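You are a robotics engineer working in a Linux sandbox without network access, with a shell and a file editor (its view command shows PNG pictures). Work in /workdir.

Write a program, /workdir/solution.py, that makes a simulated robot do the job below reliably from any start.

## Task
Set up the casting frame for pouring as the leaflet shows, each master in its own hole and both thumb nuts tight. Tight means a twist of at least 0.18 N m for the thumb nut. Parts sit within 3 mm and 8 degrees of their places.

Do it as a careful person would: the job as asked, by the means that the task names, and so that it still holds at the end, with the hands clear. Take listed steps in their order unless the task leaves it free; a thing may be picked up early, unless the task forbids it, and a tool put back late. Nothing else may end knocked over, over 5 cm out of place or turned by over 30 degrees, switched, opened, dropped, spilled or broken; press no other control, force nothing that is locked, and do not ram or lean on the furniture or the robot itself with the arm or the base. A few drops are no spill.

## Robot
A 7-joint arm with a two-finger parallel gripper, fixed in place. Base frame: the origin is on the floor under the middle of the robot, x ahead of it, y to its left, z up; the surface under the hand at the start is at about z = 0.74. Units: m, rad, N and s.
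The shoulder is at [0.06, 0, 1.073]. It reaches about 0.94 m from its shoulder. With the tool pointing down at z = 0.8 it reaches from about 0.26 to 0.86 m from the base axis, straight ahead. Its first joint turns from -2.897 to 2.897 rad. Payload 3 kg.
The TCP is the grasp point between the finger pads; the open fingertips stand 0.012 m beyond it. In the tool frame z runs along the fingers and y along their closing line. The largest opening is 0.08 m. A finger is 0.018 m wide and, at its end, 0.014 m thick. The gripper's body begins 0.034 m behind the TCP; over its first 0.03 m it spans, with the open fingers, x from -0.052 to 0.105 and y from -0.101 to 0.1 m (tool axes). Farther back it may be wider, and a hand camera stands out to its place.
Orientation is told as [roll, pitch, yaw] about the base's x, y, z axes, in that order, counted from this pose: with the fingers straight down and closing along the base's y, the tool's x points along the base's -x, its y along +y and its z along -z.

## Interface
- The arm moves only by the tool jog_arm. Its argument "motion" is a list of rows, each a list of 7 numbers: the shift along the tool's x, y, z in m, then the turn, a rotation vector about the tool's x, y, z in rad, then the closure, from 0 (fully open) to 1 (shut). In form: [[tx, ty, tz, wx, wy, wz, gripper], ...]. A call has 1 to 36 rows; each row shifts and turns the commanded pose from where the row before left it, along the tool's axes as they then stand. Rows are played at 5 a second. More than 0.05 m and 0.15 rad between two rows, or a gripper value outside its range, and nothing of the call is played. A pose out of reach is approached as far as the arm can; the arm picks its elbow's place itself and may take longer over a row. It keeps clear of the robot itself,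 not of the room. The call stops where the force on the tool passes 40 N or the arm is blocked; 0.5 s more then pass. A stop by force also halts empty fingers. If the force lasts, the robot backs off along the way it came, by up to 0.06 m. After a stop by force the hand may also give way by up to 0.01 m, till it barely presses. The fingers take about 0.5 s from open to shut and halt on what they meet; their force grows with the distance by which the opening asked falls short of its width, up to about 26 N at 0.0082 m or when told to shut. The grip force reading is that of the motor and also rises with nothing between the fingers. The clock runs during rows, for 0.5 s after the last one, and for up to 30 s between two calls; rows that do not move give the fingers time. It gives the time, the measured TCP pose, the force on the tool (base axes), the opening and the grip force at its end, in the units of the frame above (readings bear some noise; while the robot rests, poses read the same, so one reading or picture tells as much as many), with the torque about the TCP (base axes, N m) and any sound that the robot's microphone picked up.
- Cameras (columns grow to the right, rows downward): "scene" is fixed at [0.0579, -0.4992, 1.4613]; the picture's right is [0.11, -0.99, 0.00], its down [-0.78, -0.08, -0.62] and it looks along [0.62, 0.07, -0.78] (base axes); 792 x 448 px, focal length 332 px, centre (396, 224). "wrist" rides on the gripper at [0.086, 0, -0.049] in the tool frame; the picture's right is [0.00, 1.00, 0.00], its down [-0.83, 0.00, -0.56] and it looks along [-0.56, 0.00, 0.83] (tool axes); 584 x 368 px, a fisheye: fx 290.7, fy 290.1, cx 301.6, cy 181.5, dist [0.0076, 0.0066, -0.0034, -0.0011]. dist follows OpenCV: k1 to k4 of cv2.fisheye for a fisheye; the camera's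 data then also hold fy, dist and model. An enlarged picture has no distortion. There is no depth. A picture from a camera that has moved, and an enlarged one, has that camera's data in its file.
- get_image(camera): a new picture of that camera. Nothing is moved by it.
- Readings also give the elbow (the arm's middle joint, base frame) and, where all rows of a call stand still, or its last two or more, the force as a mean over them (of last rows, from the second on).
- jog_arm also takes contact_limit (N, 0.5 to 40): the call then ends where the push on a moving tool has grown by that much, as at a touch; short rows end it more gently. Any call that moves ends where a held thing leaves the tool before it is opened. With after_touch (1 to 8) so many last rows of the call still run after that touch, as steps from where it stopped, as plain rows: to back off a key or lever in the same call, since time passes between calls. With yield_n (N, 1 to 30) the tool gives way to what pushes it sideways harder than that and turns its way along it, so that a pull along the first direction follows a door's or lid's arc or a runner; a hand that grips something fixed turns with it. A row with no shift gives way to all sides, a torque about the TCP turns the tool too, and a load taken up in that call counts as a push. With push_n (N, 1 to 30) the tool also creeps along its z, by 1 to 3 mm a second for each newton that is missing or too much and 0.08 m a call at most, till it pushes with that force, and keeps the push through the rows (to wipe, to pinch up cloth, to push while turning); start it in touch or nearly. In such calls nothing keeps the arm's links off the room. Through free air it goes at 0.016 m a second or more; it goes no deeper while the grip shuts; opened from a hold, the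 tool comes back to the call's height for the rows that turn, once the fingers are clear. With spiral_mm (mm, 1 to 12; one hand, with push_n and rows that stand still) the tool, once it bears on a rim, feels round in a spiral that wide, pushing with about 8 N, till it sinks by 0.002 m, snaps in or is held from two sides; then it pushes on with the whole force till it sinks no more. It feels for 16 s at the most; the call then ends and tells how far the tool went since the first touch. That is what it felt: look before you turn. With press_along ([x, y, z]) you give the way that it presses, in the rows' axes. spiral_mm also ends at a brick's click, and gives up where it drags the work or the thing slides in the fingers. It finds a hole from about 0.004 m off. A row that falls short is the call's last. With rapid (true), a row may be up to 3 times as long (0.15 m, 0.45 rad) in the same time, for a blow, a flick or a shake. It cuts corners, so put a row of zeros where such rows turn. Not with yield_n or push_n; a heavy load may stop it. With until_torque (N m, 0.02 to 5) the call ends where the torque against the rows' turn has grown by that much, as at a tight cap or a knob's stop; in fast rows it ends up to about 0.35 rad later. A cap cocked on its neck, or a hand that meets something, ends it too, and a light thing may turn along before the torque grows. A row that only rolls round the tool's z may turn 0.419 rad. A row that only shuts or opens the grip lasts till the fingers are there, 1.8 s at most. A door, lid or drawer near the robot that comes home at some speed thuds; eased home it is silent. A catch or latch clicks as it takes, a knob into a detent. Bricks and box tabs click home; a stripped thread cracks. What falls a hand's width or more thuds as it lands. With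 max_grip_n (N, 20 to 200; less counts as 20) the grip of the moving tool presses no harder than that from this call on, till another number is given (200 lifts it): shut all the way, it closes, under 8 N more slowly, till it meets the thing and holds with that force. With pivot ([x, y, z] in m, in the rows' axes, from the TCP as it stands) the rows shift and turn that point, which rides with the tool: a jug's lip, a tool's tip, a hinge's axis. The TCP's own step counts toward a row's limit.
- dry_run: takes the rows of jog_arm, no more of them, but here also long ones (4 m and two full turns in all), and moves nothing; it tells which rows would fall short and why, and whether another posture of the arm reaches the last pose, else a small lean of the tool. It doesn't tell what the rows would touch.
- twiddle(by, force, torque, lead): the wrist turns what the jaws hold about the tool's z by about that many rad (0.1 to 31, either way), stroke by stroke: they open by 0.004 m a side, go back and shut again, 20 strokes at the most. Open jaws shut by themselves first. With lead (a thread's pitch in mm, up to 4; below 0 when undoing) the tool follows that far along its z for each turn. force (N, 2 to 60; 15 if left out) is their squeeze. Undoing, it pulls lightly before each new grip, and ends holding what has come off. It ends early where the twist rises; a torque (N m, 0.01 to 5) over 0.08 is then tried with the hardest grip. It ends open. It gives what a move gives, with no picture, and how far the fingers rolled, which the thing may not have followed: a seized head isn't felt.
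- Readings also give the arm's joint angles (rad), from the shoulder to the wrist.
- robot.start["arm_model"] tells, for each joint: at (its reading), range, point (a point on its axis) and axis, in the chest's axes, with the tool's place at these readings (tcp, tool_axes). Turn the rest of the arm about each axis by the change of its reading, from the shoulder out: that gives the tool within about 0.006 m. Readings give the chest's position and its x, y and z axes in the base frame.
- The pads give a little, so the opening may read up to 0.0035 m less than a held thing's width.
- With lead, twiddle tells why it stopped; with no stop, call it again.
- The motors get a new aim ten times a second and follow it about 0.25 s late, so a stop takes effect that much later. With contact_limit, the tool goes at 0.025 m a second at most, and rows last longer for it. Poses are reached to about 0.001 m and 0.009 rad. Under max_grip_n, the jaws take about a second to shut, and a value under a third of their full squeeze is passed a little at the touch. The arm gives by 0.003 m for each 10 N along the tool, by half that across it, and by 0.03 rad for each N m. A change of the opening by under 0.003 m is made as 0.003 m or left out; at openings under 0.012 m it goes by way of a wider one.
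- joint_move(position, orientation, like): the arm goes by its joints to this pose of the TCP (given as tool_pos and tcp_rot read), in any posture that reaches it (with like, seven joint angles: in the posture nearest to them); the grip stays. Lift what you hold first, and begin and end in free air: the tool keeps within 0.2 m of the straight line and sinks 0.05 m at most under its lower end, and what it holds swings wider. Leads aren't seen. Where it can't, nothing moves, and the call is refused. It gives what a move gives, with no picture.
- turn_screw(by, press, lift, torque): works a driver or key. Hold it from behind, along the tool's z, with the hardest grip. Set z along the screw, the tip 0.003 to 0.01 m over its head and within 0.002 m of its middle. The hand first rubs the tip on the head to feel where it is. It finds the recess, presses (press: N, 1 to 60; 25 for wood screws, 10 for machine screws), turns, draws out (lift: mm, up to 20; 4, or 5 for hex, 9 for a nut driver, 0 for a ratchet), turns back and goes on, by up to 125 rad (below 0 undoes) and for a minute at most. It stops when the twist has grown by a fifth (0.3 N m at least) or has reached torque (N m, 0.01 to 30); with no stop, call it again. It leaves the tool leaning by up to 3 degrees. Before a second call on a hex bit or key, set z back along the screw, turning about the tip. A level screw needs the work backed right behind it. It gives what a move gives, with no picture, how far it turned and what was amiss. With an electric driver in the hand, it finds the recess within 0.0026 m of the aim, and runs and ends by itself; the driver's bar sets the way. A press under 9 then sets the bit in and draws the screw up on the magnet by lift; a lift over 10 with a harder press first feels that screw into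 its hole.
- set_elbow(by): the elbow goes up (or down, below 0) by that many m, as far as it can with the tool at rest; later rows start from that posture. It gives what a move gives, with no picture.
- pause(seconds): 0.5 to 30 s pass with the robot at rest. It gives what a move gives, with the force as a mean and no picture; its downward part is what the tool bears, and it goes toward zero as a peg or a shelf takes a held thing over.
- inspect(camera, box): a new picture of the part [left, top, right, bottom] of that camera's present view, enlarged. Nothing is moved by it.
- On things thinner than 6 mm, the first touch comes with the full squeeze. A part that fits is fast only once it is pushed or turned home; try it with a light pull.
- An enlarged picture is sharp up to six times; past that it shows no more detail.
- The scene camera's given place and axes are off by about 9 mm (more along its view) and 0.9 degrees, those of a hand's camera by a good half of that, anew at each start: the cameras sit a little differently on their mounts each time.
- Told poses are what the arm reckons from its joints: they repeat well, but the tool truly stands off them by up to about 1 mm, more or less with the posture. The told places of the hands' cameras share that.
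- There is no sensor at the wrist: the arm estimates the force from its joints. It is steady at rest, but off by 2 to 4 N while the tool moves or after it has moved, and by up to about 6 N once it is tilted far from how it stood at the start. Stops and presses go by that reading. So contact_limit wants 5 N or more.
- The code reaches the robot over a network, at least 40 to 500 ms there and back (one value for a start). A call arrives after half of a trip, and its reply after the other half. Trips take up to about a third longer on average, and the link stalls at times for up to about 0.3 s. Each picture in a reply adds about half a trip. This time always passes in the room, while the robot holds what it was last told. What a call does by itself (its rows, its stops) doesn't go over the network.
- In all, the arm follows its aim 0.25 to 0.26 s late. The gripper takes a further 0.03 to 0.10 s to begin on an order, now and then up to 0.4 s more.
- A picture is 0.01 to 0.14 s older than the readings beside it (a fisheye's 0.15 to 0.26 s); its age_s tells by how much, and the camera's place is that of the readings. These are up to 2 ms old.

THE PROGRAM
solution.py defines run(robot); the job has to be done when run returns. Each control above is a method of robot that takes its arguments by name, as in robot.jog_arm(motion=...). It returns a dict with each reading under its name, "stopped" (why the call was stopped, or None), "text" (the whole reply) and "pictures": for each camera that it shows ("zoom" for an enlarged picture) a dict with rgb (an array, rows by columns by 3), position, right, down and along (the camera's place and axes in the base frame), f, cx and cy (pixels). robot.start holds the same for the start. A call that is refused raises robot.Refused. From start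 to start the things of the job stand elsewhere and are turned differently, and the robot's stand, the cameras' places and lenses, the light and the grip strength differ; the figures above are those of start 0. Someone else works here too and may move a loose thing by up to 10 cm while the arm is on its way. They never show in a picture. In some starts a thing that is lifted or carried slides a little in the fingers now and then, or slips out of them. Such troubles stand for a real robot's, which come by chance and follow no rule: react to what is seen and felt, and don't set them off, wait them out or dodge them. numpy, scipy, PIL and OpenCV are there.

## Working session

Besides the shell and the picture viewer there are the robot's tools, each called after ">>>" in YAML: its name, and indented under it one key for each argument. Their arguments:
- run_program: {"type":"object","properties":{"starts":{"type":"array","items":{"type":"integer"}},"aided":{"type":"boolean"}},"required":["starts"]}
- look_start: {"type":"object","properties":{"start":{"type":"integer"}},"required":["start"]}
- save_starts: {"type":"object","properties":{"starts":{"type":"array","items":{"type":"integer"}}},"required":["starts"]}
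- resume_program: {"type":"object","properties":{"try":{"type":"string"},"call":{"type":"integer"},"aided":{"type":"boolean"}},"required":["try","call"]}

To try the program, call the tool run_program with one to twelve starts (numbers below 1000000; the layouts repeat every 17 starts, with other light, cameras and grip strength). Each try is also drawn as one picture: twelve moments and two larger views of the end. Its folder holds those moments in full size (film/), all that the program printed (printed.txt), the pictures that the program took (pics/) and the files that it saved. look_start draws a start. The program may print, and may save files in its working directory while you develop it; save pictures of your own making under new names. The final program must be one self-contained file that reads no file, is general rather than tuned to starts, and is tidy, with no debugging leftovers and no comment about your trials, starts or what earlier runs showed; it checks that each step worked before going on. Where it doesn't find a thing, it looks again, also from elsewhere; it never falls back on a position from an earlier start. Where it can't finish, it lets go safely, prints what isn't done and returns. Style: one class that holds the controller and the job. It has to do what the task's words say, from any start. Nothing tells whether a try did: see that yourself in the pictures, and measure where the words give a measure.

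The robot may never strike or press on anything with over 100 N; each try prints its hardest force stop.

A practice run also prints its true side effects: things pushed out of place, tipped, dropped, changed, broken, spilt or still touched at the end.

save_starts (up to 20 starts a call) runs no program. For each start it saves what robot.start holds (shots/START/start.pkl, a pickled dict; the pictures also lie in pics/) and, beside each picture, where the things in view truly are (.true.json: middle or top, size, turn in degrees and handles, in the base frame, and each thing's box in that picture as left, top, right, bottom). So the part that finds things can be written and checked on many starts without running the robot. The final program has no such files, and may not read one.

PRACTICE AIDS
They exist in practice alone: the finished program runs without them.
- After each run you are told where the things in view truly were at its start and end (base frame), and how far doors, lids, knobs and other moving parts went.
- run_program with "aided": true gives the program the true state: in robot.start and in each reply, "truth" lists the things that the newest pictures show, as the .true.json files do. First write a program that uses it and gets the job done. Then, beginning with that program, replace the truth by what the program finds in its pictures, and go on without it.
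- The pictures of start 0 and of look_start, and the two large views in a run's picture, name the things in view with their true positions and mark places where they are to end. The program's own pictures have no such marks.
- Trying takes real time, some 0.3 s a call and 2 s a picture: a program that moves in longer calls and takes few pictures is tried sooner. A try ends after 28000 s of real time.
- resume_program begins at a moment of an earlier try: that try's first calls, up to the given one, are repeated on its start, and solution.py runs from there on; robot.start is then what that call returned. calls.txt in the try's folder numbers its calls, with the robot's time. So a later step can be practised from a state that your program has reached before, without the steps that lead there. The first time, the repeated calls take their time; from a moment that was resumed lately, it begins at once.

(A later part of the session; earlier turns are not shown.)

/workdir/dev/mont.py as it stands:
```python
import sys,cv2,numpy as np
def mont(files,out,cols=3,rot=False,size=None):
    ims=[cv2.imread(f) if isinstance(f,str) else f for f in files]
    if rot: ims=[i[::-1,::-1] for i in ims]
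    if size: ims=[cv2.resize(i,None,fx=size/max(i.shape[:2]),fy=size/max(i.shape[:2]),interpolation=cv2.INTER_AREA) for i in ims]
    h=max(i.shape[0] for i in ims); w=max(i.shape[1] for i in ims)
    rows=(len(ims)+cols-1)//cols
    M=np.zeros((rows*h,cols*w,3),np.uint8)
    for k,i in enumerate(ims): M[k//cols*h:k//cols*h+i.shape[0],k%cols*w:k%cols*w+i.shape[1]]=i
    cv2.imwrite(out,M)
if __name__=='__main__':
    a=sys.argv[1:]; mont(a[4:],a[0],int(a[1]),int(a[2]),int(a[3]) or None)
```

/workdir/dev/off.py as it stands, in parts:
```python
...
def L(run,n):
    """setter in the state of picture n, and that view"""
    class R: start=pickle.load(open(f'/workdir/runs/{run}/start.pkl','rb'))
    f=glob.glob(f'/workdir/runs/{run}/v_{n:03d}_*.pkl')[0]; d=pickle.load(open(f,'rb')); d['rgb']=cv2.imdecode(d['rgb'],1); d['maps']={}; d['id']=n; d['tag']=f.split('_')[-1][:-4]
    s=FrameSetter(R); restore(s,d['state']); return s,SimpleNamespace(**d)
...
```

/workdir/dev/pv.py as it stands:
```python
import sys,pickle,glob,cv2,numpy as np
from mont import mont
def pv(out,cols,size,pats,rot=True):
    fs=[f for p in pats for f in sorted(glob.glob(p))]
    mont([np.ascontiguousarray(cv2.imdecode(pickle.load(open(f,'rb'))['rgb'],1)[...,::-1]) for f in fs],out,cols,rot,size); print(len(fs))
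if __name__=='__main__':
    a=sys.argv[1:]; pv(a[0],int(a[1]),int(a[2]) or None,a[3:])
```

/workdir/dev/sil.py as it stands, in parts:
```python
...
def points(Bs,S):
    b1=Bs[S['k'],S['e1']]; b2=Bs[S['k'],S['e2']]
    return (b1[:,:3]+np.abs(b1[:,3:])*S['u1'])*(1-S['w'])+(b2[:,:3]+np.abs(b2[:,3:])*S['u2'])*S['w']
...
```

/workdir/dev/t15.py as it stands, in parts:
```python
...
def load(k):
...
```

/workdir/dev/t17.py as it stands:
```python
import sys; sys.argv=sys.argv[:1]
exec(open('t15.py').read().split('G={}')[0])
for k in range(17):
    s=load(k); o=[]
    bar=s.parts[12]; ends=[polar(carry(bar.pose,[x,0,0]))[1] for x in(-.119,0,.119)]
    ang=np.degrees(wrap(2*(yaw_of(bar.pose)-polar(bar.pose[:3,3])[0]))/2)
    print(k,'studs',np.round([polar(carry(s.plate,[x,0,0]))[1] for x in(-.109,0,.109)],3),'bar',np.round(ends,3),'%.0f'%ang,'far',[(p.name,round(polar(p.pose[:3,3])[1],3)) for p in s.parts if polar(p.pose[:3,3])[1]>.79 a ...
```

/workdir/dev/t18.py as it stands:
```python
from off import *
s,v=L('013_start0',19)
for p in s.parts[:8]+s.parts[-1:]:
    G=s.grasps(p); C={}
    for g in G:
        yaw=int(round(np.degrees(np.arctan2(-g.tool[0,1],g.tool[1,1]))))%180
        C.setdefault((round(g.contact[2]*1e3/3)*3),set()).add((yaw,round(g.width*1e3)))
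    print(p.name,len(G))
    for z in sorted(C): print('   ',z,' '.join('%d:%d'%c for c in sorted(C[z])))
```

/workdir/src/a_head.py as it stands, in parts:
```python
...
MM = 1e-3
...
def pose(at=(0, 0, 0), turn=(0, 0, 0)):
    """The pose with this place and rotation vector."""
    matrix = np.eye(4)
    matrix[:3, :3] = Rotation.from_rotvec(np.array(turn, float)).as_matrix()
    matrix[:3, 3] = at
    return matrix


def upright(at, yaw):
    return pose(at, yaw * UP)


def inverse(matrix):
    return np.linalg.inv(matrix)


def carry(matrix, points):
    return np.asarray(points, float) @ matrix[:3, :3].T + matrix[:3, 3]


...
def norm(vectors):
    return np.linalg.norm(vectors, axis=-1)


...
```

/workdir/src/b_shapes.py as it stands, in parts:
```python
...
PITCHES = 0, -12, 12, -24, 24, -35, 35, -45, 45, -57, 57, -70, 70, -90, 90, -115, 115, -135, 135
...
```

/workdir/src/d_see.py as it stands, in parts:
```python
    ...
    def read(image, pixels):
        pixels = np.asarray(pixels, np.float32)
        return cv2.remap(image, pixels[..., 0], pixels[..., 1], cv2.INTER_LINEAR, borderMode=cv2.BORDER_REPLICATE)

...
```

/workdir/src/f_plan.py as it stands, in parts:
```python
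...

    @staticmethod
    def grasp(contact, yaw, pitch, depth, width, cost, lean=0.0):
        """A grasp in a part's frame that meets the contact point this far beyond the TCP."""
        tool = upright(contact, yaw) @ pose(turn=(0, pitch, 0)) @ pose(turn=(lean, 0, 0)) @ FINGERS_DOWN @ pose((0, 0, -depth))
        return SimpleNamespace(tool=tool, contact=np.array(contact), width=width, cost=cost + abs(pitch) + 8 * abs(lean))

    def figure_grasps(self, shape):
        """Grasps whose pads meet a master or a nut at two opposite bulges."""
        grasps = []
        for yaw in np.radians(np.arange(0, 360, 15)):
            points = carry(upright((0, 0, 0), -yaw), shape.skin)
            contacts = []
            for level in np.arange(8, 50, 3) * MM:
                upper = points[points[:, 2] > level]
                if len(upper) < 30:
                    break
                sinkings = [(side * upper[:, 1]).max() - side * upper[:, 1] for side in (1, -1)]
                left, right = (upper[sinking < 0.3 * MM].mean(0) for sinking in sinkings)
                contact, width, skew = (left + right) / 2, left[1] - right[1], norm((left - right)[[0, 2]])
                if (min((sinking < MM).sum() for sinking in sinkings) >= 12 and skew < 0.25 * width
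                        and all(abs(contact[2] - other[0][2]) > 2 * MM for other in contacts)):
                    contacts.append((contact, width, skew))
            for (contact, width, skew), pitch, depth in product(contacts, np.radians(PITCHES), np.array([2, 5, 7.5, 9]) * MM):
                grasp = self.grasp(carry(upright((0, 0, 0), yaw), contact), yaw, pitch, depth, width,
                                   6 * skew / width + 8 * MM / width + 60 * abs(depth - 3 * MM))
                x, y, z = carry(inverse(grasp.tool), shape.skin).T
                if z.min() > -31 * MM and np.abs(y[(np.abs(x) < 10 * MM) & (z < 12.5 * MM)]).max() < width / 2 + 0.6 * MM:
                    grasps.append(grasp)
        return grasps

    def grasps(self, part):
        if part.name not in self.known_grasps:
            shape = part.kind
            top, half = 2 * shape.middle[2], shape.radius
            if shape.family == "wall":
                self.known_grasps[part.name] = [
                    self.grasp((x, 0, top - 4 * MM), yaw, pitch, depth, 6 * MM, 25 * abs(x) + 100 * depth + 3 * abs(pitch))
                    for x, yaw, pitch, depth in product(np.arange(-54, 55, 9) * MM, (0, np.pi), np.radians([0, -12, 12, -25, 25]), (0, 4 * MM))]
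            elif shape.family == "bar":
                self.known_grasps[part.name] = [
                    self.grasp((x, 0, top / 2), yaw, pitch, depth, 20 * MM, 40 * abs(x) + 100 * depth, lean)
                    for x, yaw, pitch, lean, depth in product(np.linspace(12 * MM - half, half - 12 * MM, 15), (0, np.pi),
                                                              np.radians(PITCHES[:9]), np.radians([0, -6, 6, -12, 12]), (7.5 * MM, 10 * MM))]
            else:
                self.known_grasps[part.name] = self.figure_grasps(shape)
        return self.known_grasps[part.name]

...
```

```bash
cd /workdir && python3 - <<'E'
s=open('src/f_plan.py').read()
old=s[s.index("    def figure_grasps"):s.index("    def grasps(self, part)")]
new='''    @staticmethod
    def bulges(points):
        """Where pads that close along y would meet a figure squarely: the middle, the width and a cost for each place."""
        found = []
        for level in np.arange(10, 54, 1.5) * MM:
            band = points[np.abs(points[:, 2] - level) < 4 * MM]
            if len(band) < 30:
                continue
            sinkings = [(side * band[:, 1]).max() - side * band[:, 1] for side in (1, -1)]
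            left, right = (band[sinking < 0.3 * MM].mean(0) for sinking in sinkings)
            small, large = sorted((sinking < MM).sum() for sinking in sinkings)
            contact, width, skew = (left + right) / 2, left[1] - right[1], norm((left - right)[[0, 2]])
            if (width > 10 * MM and skew < 0.25 * width and large < 2.5 * small and abs(contact[2] - level) < 1.5 * MM
                    and all(abs(contact[2] - other[0][2]) > 2.5 * MM for other in found)):
                found.append((contact, width, 6 * skew / width + 6 * MM / width + 4 / small))
        return found

    def figure_grasps(self, shape):
        """Grasps whose pads meet a master or a nut at two opposite bulges and nowhere else."""
        grasps = []
        for yaw in np.radians(np.arange(0, 360, 15)):
            bulges = self.bulges(carry(upright((0, 0, 0), -yaw), shape.skin))
            for (contact, width, cost), pitch, depth in product(bulges, np.radians(PITCHES), np.array([2, 5, 7.5, 9]) * MM):
                grasp = self.grasp(carry(upright((0, 0, 0), yaw), contact), yaw, pitch, depth, width, cost + 60 * abs(depth - 3 * MM))
                x, y, z = carry(inverse(grasp.tool) @ pose(), shape.skin).T
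                between = (np.abs(x) < 10 * MM) & (z < 12.5 * MM)
                if z.min() > -31 * MM and (np.abs(y) - 5 * MM * (z < -7 * MM))[between].max() < width / 2 + 0.6 * MM:
                    grasps.append(grasp)
        return grasps

'''.replace(" @ pose(), shape.skin",", shape.skin")
s=s.replace(old,new)
open('src/f_plan.py','w').write(s)
E
cd dev; sed -i 's/round(g.width\*1e3)))/round(g.width*1e3))) if g.tool[2,2]<-.8 else 0/' t18.py; time python3 t18.py
```

```text
cone 3648
    9 0:20 15:20 30:20 45:20 60:20 75:20 90:20 105:20 120:20 135:20 150:20 165:20
    12 0:20 15:20 30:20 45:20 60:20 75:20 90:20 105:20 120:20 135:20 150:20 165:20
mushroom 5158
    9 0:20 15:20 30:20 90:20 105:20 120:20 135:20 150:20 165:20
    12 0:20 15:20 30:20 90:20 105:20 120:20 135:20 150:20 165:20
    15 0:20 15:20 30:20 90:20 105:20 120:20 135:20 150:20 165:20
    42 0:26 15:26 30:26 45:26 60:26 75:26 90:26 105:26 120:26 135:26 150:26 165:26
penguin 1302
    18 0:26 15:26 165:26
    24 90:31
    30 0:19 15:19 30:19 150:19 165:19
    48 60:13 75:13 90:13 105:13 120:13
pawn 3736
    18 0:25 15:25 30:25 45:25 60:25 75:25 90:25 105:25 120:25 135:25 150:25 165:25
    42 0:15 15:15 30:16 45:15 60:15 75:15 90:15 105:15 120:15 135:15 150:15 165:15
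    51 0:14 15:14 30:14 45:14 60:14 75:14 90:14 105:14 120:14 135:14 150:14 165:14
cone 3648
    9 0:20 15:20 30:20 45:20 60:20 75:20 90:20 105:20 120:20 135:20 150:20 165:20
    12 0:20 15:20 30:20 45:20 60:20 75:20 90:20 105:20 120:20 135:20 150:20 165:20
rabbit 1624
    9 60:20 75:20 90:20 105:20 120:20
    12 60:20 75:20 90:20 105:20 120:20
    18 0:25 165:25
    21 15:25
    24 75:16 90:16 105:16
    33 90:11
    36 45:12 135:12
owl 1796
    30 0:21 75:27 90:26 105:27
    33 15:21 60:26 75:27 105:27 120:26 165:21
    45 30:19
    48 45:19 60:20 75:21 90:21 105:21 120:20 135:19 150:19
cat 2344
    18 0:23 60:23 75:23 90:24 105:23 120:25 135:26 150:26
    21 60:24 75:23
    24 0:21 15:22 30:21 150:21 165:22
    27 60:19 75:18 90:18 105:18 120:19
    42 90:13
    45 15:12 30:12 120:13 135:13 165:12
    48 0:12 45:13 60:13 75:13 90:14 105:13 150:12
    51 105:12
    54 75:11 90:12
thumb nut 1824
    9 0:30 30:30 45:30 60:30 90:30 105:30 120:30 135:30 150:30 165:30
    12 15:30 75:30
real	0m6.580s
user	0m6.452s
sys	0m0.116s
```

```bash
cd /workdir && sed -i 's/for level in np.arange(10, 54, 1.5) \* MM:/for level in np.arange(52, 9, -1.5) * MM:/; s/abs(contact\[2\] - level) < 1.5 \* MM/abs(contact[2] - level) < 2 * MM/' src/f_plan.py && cd dev && (python3 t15.py 0 1 2 3 4 5 6 7 8 > /tmp/a.txt &) ; cd /workdir/dev; python3 t15.py 9 10 11 12 13 14 15 16 > /tmp/b.txt; sleep 20; cat /tmp/a.txt /tmp/b.txt | sed 's/ | long .* | clamp/ | clamp/'
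```

```text
9 15s cone 21/0/20 | mushr 43/0/26 | pengu 37/24/19** | pawn 56/0/14 | cone 23/12/20* | rabbi 22/12/20 | owl 55/35/21 | cat 54/0/12 | clamp 0/0/20 | thumb 14/0/30 | thumb 14/0/30
10 10s cone 20/nan/20 | mushr 43/0/26 | pengu 36/0/19 | pawn 56/0/14 | cone 23/12/20* | rabbi 22/24/20 | owl 43/0/27 | cat 54/12/13 | clamp 2/12/20 | thumb 14/0/30 | thumb 14/0/30
11 9s cone 20/0/20 | mushr 43/0/26 | pengu 34/12/19 | pawn 56/12/14 | cone 23/12/20* | rabbi 22/12/20 | owl 42/0/27 | cat 54/0/12 | clamp 0/0/20 | thumb 14/0/30 | thumb 14/0/30
12 10s cone 21/0/20 | mushr 43/0/26 | pengu 27/12/26 | pawn 56/0/14 | cone 23/12/20* | rabbi 33/24/16 | owl 42/0/27 | cat 54/0/12 | clamp -33/12/20 | thumb 14/0/30 | thumb 14/0/30
13 10s cone 21/0/20 | mushr 43/0/26 | pengu 27/0/26 | pawn 57/0/14 | cone 23/12/20* | rabbi 42/12/11 | owl 42/0/27 | cat 56/0/12 | clamp FAIL | thumb 14/0/30 | thumb 14/0/30
14 11s cone 20/0/20 | mushr 44/0/26 | pengu 34/12/19 | pawn 45/0/15 | cone 23/12/20* | rabbi 22/12/20 | owl 42/0/27 | cat 54/0/12 | clamp P-94/12/20 0/0/20 | thumb 14/0/30 | thumb 14/0/30
15 10s cone 21/0/20 | mushr 44/12/26 | pengu 27/0/26* | pawn 56/nan/14 | cone 23/12/20* | rabbi 22/24/20 | owl 42/nan/27 | cat 54/0/12 | clamp 0/0/20 | thumb 14/0/30 | thumb 14/0/30
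16 11s cone 21/0/20 | mushr 43/0/26 | pengu P29/35/31 33/0/19 | pawn 56/0/14 | cone 23/12/20* | rabbi 44/12/11 | owl 43/0/27 | cat 54/12/12 | clamp 0/0/20 | thumb 14/0/30 | thumb 14/0/30
{'cone': 4864, 'mushroom': 5102, 'penguin': 1430, 'pawn': 3736, 'rabbit': 2152, 'owl': 2074, 'cat': 2314, 'long wall': 260, 'short wall': 260, 'clamp bar': 2700, 'thumb nut': 1824}/workdir/dev/t15.py:24: RuntimeWarning: invalid value encountered in arccos
  txt+=' %s%.0f/%.0f/%.0f%s'%('' if direct else 'P',g.tool[2 if p.kind.family in('master','nut') else 0,3]*1e3,np.degrees(np.arccos(-g.tool[2,2])),g.width*1e3,'*'*int(2*h)); p.pose=goal
/workdir/dev/t15.py:24: RuntimeWarning: invalid value encountered in arccos
  txt+=' %s%.0f/%.0f/%.0f%s'%('' if direct else 'P',g.tool[2 if p.kind.family in('master','nut') else 0,3]*1e3,np.degrees(np.arccos(-g.tool[2,2])),g.width*1e3,'*'*int(2*h)); p.pose=goal
```

```bash
sleep 10; cat /tmp/a.txt | sed 's/ | long .* | clamp/ | clamp/' | head -9
```

```text
0 15s cone 20/0/20 | mushr 44/0/26 | pengu P35/24/19 33/0/19 | pawn 56/0/14 | cone 24/12/20* | rabbi 33/24/16 | owl 43/0/27 | cat 54/0/13 | clamp 0/0/20 | thumb 14/0/30 | thumb 14/0/30
1 12s cone 22/24/20 | mushr P10/90/20 P44/57/26 43/0/26 | pengu P36/45/19 34/12/19 | pawn 45/0/15 | cone 23/12/20* | rabbi 22/24/20 | owl 42/0/27 | cat 54/0/13 | clamp 0/0/20 | thumb 14/0/30 | thumb 14/0/30
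2 16s cone 20/0/20 | mushr 43/0/26 | pengu 27/0/26 | pawn 56/0/14 | cone 23/24/20 | rabbi P24/12/20 42/12/11 | owl 43/nan/27 | cat 54/0/12 | clamp FAIL | thumb 14/0/30 | thumb P14/0/30 P14/0/30 P14/0/30 P14/0/30
3 10s cone 21/0/20 | mushr 46/12/26 | pengu 33/0/19 | pawn 56/0/14 | cone 23/12/20* | rabbi 22/24/20 | owl 42/0/27 | cat 54/12/12 | clamp 0/0/20 | thumb 14/0/30 | thumb 14/0/30
4 11s cone 20/0/20 | mushr 45/35/26 | pengu 33/0/19 | pawn 56/0/14 | cone 23/12/20* | rabbi P32/0/16 22/24/20 | owl 42/nan/27 | cat P52/45/13 54/0/12 | clamp FAIL | thumb 14/0/30 | thumb 14/0/30
5 11s cone 20/0/20 | mushr 43/0/26 | pengu 33/0/19 | pawn 56/0/14 | cone 23/12/20* | rabbi 22/12/20 | owl 43/0/27 | cat 54/0/12 | clamp 0/0/20 | thumb 14/0/30 | thumb P17/12/30 14/0/30
6 9s cone 20/0/20 | mushr 44/0/26 | pengu 27/12/26 | pawn 45/0/15 | cone 22/24/20 | rabbi 22/12/20 | owl 42/0/27 | cat 54/0/13 | clamp -48/12/20 | thumb 14/0/30 | thumb 14/0/30
7 11s cone 20/0/20 | mushr P9/115/20 48/35/26 | pengu 33/0/19 | pawn 56/0/14 | cone 22/24/20 | rabbi 22/24/20 | owl 43/0/27 | cat 54/0/13 | clamp FAIL | thumb 14/0/30 | thumb 14/0/30
8 11s cone 21/12/20 | mushr 43/0/26 | pengu 37/12/19 | pawn 56/0/14 | cone 23/12/20* | rabbi P31/35/16 42/12/11 | owl 54/35/19** | cat 54/0/12 | clamp 0/0/20 | thumb P17/12/30 14/0/30 | thumb 14/0/30
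```

```bash
cd /workdir/runs/010_start0; ls; tail -c 2500 printed.txt; grep -n twiddle solution.py calls.txt | cut -c1-220 | head -20
```

```text
calls.txt
film
film.png
pic_001_pre_cone.pkl
pic_002_at_cone.pkl
pic_003_in_cone.pkl
pic_004_full.pkl
pic_005_held_cone.pkl
pic_006_full.pkl
pic_007_over_cone.pkl
pic_008_full.pkl
pic_009_full.pkl
pic_010_pre_pawn.pkl
pic_011_at_pawn.pkl
pic_012_in_pawn.pkl
pic_013_full.pkl
pic_014_held_pawn.pkl
pic_015_full.pkl
pic_016_over_pawn.pkl
pic_017_full.pkl
pic_018_full.pkl
pic_019_pre_mushroom.pkl
pic_020_at_mushroom.pkl
pic_021_in_mushroom.pkl
pic_022_full.pkl
pic_023_held_mushroom.pkl
pic_024_full.pkl
pic_025_over_mushroom.pkl
pic_026_full.pkl
pic_027_full.pkl
pic_028_pre_cone.pkl
pic_029_at_cone.pkl
pic_030_in_cone.pkl
pic_031_full.pkl
pic_032_held_cone.pkl
pic_033_full.pkl
pic_034_over_cone.pkl
pic_035_full.pkl
pic_036_full.pkl
pic_037_pre_owl.pkl
pic_038_at_owl.pkl
pic_039_in_owl.pkl
pic_040_full.pkl
pic_041_held_owl.pkl
pic_042_full.pkl
pic_043_over_owl.pkl
pic_044_full.pkl
pic_045_full.pkl
pic_046_pre_cat.pkl
pic_047_at_cat.pkl
pic_048_in_cat.pkl
pic_049_full.pkl
pic_050_held_cat.pkl
pic_051_full.pkl
pic_052_over_cat.pkl
pic_053_full.pkl
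pic_054_full.pkl
pic_055_pre_long.pkl
pic_056_full.pkl
pic_057_full.pkl
pic_058_full.pkl
pic_059_full.pkl
pic_060_full.pkl
pic_061_pre_long.pkl
pic_062_full.pkl
pic_063_full.pkl
pic_064_full.pkl
pic_065_full.pkl
pic_066_full.pkl
pic_067_pre_short.pkl
pic_068_full.pkl
pic_069_full.pkl
pic_070_full.pkl
pic_071_full.pkl
pic_072_full.pkl
pic_073_pre_short.pkl
pic_074_full.pkl
pic_075_full.pkl
pic_076_full.pkl
pic_077_full.pkl
pic_078_full.pkl
pic_079_pre_bar.pkl
pic_080_full.pkl
pic_081_full.pkl
pic_082_full.pkl
pic_083_full.pkl
pic_084_pre_nut.pkl
pic_085_held_nut.pkl
pic_086_over_nut.pkl
pic_087_full.pkl
pic_088_full.pkl
pic_089_full.pkl
pic_090_full.pkl
pic_091_full.pkl
pic_092_full.pkl
pic_093_pre_nut.pkl
pic_094_held_nut.pkl
pic_095_over_nut.pkl
pic_096_full.pkl
pic_097_full.pkl
pic_098_full.pkl
pic_099_full.pkl
pic_100_full.pkl
pic_101_full.pkl
pics
printed.txt
solution.py
truth.pkl
0449
finger_force: 0.1
joint angles: [0.29, 0.559, -0.56, 2.004, 0.461, 0.714, 2.073]
elbow: [0.2899, 0.023, 1.304]
chest position: [-0.0001, 0.0, 1.073]
chest axes: [[1.0, 0.0, 0.0], [0.0, 1.0, 0.0], [0.0, 0.0, 1.0]]
stops so far: 7, the hardest at 213 N
fingers rolled: 18.326
strokes: 7
   truth thumb nut [0.641, -0.152, 0.844] 165.0 0 [0.837, 0.851]
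tw -> 712.7 [0.64, -0.1513, 0.8483] [0.0, 0.004, -2.637] F [0.3, 0.4, 0.2] T [-0.01, -0.2, -0.15] w 0.0447 0.1 None []
time_s: 712.7
tool_pos: [0.64, -0.1513, 0.8483]
tcp_rot: [0.0, 0.004, -2.637]
force: [0.3, 0.4, 0.2]
mean force: [-0.22, 0.36, 0.2]
wrist_torque: [-0.01, -0.2, -0.15]
width: 0.0447
finger_force: 0.1
joint angles: [0.3, 0.56, -0.565, 2.016, 0.468, 0.689, 2.072]
elbow: [0.2898, 0.0251, 1.304]
chest position: [-0.0001, 0.0, 1.073]
chest axes: [[1.0, 0.0, 0.0], [0.0, 1.0, 0.0], [0.0, 0.0, 1.0]]
stops so far: 7, the hardest at 213 N
fingers rolled: 15.708
strokes: 6
   truth thumb nut [0.64, -0.152, 0.84] -16.0 0 [0.833, 0.847]
tw -> 774.3 [0.6407, -0.1508, 0.8473] [0.006, -0.002, -2.63] F [-0.8, 0.4, -0.9] T [0.05, -0.2, -0.07] w 0.0447 0.0 None []
time_s: 774.3
tool_pos: [0.6407, -0.1508, 0.8473]
tcp_rot: [0.006, -0.002, -2.63]
force: [-0.8, 0.4, -0.9]
mean force: [-1.25, 0.38, -0.92]
wrist_torque: [0.05, -0.2, -0.07]
width: 0.0447
finger_force: 0.0
joint angles: [0.293, 0.56, -0.557, 2.016, 0.452, 0.684, 2.08]
elbow: [0.29, 0.0241, 1.303]
chest position: [-0.0001, 0.0, 1.073]
chest axes: [[1.0, 0.0, 0.0], [0.0, 1.0, 0.0], [0.0, 0.0, 1.0]]
stops so far: 7, the hardest at 213 N
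fingers rolled: 15.708
strokes: 6
   truth thumb nut [0.639, -0.151, 0.837] 164.0 0 [0.83, 0.844]
tw -> 813.0 [0.6402, -0.151, 0.8474] [0.002, -0.007, -0.548] F [-0.5, -1.0, -0.6] T [0.27, -0.11, -0.04] w 0.0451 0.1 the twist at the wrist rose to the torque asked for []
time_s: 813.0
tool_pos: [0.6402, -0.151, 0.8474]
tcp_rot: [0.002, -0.007, -0.548]
force: [-0.5, -1.0, -0.6]
mean force: [-0.5, -0.99, -0.62]
wrist_torque: [0.27, -0.11, -0.04]
width: 0.0451
finger_force: 0.1
joint angles: [-0.093, 0.482, -0.162, 2.039, 0.127, 0.625, 0.208]
elbow: [0.276, -0.0331, 1.3151]
chest position: [-0.0001, 0.0, 1.073]
chest axes: [[1.0, 0.0, 0.0], [0.0, 1.0, 0.0], [0.0, 0.0, 1.0]]
stops so far: 7, the hardest at 213 N
fingers rolled: 3.7
strokes: 4
stopped: the twist at the wrist rose to the torque asked for
   truth thumb nut [0.639, -0.151, 0.837] 78.0 0 [0.83, 0.844]
   truth thumb nut [0.639, -0.151, 0.837] 78.0 0 [0.83, 0.844]
solution.py:182:            b.last=robot.twiddle(by=31,force=15,torque=0.25,lead=1.25); log('tw'); print(b.last['text']); tell('nut',E)
calls.txt:453:453 479.5 s twiddle
calls.txt:455:455 540.5 s twiddle
calls.txt:457:457 558.3 s twiddle
calls.txt:459:459 560.5 s twiddle
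calls.txt:495:495 653.5 s twiddle
calls.txt:497:497 712.7 s twiddle
calls.txt:499:499 774.3 s twiddle
calls.txt:501:501 813.0 s twiddle
```

>>> save_starts:
  starts: [41,58,75,92,109,126,143,160,53,70,87,104]

```text
shots/41: start.pkl, pics/000_scene.true.json, pics/000_wrist.true.json
shots/58: start.pkl, pics/000_scene.true.json, pics/000_wrist.true.json
shots/75: start.pkl, pics/000_scene.true.json, pics/000_wrist.true.json
shots/92: start.pkl, pics/000_scene.true.json, pics/000_wrist.true.json
shots/109: start.pkl, pics/000_scene.true.json, pics/000_wrist.true.json
shots/126: start.pkl, pics/000_scene.true.json, pics/000_wrist.true.json
shots/143: start.pkl, pics/000_scene.true.json, pics/000_wrist.true.json
shots/160: start.pkl, pics/000_scene.true.json, pics/000_wrist.true.json
shots/53: start.pkl, pics/000_scene.true.json, pics/000_wrist.true.json
shots/70: start.pkl, pics/000_scene.true.json, pics/000_wrist.true.json
shots/87: start.pkl, pics/000_scene.true.json, pics/000_wrist.true.json
shots/104: start.pkl, pics/000_scene.true.json, pics/000_wrist.true.json
```

```bash
cd /workdir/dev; sed -i 's/^for k in range(17):/for k in map(int,os.environ["K"].split()):/' t17.py; K="7 41 58 75 92 109 126 143 160 2 53 70 87 104" python3 t17.py | sed 's/np.float64//g'; python3 - <<'E'
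import json,glob
for k in (7,41,58,75,92):
    d=json.load(open(f'/workdir/shots/{k}/pics/000_scene.true.json')); d=d if isinstance(d,list) else d.get('things',d)
    print(k,[(t['name'][:8],t['centre'],t['yaw'],t['tilt']) for t in d if 'plate' in t['name'] or 'mush' in t['name']])
E
```

```text
7 studs [0.61 0.63 0.67] bar [0.82 0.86 0.91] -67 far [('mushroom', (0.829)), ('cone', (0.838)), ('rabbit', (0.799))] near 0.45
41 studs [0.61 0.63 0.67] bar [0.82 0.86 0.91] -67 far [('mushroom', (0.874)), ('cone', (0.838)), ('rabbit', (0.799))] near 0.45
58 studs [0.61 0.63 0.67] bar [0.82 0.86 0.91] -67 far [('mushroom', (0.835)), ('cone', (0.838)), ('rabbit', (0.799))] near 0.45
75 studs [0.61 0.63 0.67] bar [0.82 0.86 0.91] -67 far [('mushroom', (0.845)), ('cone', (0.838)), ('rabbit', (0.799))] near 0.45
92 studs [0.61 0.63 0.67] bar [0.82 0.86 0.91] -67 far [('mushroom', (0.877)), ('cone', (0.838)), ('rabbit', (0.799))] near 0.45
109 studs [0.61 0.63 0.67] bar [0.82 0.86 0.91] -67 far [('mushroom', (0.85)), ('cone', (0.838)), ('rabbit', (0.799))] near 0.45
126 studs [0.61 0.63 0.67] bar [0.82 0.86 0.91] -67 far [('mushroom', (0.832)), ('cone', (0.838)), ('rabbit', (0.799))] near 0.45
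143 studs [0.61 0.63 0.67] bar [0.82 0.86 0.91] -67 far [('mushroom', (0.87)), ('cone', (0.838)), ('rabbit', (0.799))] near 0.45
160 studs [0.61 0.63 0.67] bar [0.82 0.86 0.91] -67 far [('mushroom', (0.867)), ('cone', (0.838)), ('rabbit', (0.799))] near 0.45
2 studs [0.6  0.7  0.81] bar [0.82 0.85 0.9 ] -68 far [('cone', (0.84)), ('rabbit', (0.8))] near 0.43
53 studs [0.6  0.7  0.81] bar [0.82 0.85 0.9 ] -69 far [('cone', (0.839)), ('rabbit', (0.8))] near 0.43
70 studs [0.6  0.7  0.81] bar [0.82 0.85 0.9 ] -68 far [('cone', (0.84)), ('rabbit', (0.8))] near 0.43
87 studs [0.6  0.7  0.81] bar [0.82 0.85 0.9 ] -69 far [('cone', (0.839)), ('rabbit', (0.8))] near 0.43
104 studs [0.6  0.7  0.81] bar [0.82 0.85 0.9 ] -69 far [('cone', (0.839)), ('rabbit', (0.8))] near 0.43
7 [('casting ', [0.656, -0.209, 0.794], -94.0, 0), ('mushroom', [0.668, -0.599, 0.752], -73.0, 86)]
41 [('casting ', [0.656, -0.209, 0.794], -94.0, 0), ('mushroom', [0.668, -0.6, 0.752], -73.0, 86)]
58 [('casting ', [0.656, -0.209, 0.794], -94.0, 0), ('mushroom', [0.668, -0.6, 0.752], -73.0, 86)]
75 [('casting ', [0.656, -0.209, 0.794], -94.0, 0), ('mushroom', [0.668, -0.599, 0.752], -73.0, 86)]
92 [('casting ', [0.656, -0.209, 0.794], -94.0, 0), ('mushroom', [0.668, -0.599, 0.752], -73.0, 86)]
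```

```bash
cd /workdir/dev; python3 - <<'E'
from off import *
s,v=L('013_start0',19); m=s.robot.start['arm_model']
for k in m: print(k,np.round(m[k],3).tolist())
for k in (7,41,58,75): print(pickle.load(open(f'../shots/{k}/start.pkl','rb'))['chest position'])
E
python3 pv.py 2>/dev/null | head -3; python3 - <<'E'
from PIL import Image
im=Image.open('/workdir/runs/013_start0/film.png'); print(im.size)
import glob; print(sorted(glob.glob('/workdir/runs/013_start0/film/*')))
E
```

```text
at [-0.012, -0.157, -0.013, 2.37, -0.002, 0.928, -0.024]
range [[-2.862, 2.862], [-1.728, 1.728], [-2.862, 2.862], [0.105, 3.037], [-2.862, 2.862], [-0.576, 3.124], [-3.648, 2.077]]
point [[0.06, 0.0, 0.0], [0.06, 0.0, 0.0], [0.011, 0.001, 0.312], [0.092, -0.002, 0.325], [0.449, -0.01, 0.161], [0.449, -0.01, 0.161], [0.537, -0.012, 0.054]]
axis [[0.0, 0.0, 1.0], [0.012, 1.0, 0.0], [-0.156, 0.002, 0.988], [0.026, 1.0, 0.002], [0.8, -0.019, -0.599], [0.024, 1.0, 0.0], [0.0, 0.0, -1.0]]
(1280, 1000)
['/workdir/runs/013_start0/film/00_0s.png', '/workdir/runs/013_start0/film/01_34s.png', '/workdir/runs/013_start0/film/02_86s.png', '/workdir/runs/013_start0/film/03_111s.png', '/workdir/runs/013_start0/film/04_140s.png', '/workdir/runs/013_start0/film/05_176s.png', '/workdir/runs/013_start0/film/06_207s.png', '/workdir/runs/013_start0/film/07_260s.png', '/workdir/runs/013_start0/film/08_324s.png', '/workdir/runs/013_start0/film/09_427s.png', '/workdir/runs/013_start0/film/10_540s.png', '/workdir/runs/013_start0/film/11_662s.png']Traceback (most recent call last):
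  File "<stdin>", line 3, in <module>
    return _wrapfunc(a, 'round', decimals=decimals, out=out)
    return _wrapit(obj, method, *args, **kwds)
    result = getattr(arr, method)(*args, **kwds)
numpy._core._exceptions._UFuncOutputCastingError: Cannot cast ufunc 'multiply' output from dtype('float64') to dtype('bool') with casting rule 'same_kind'
```

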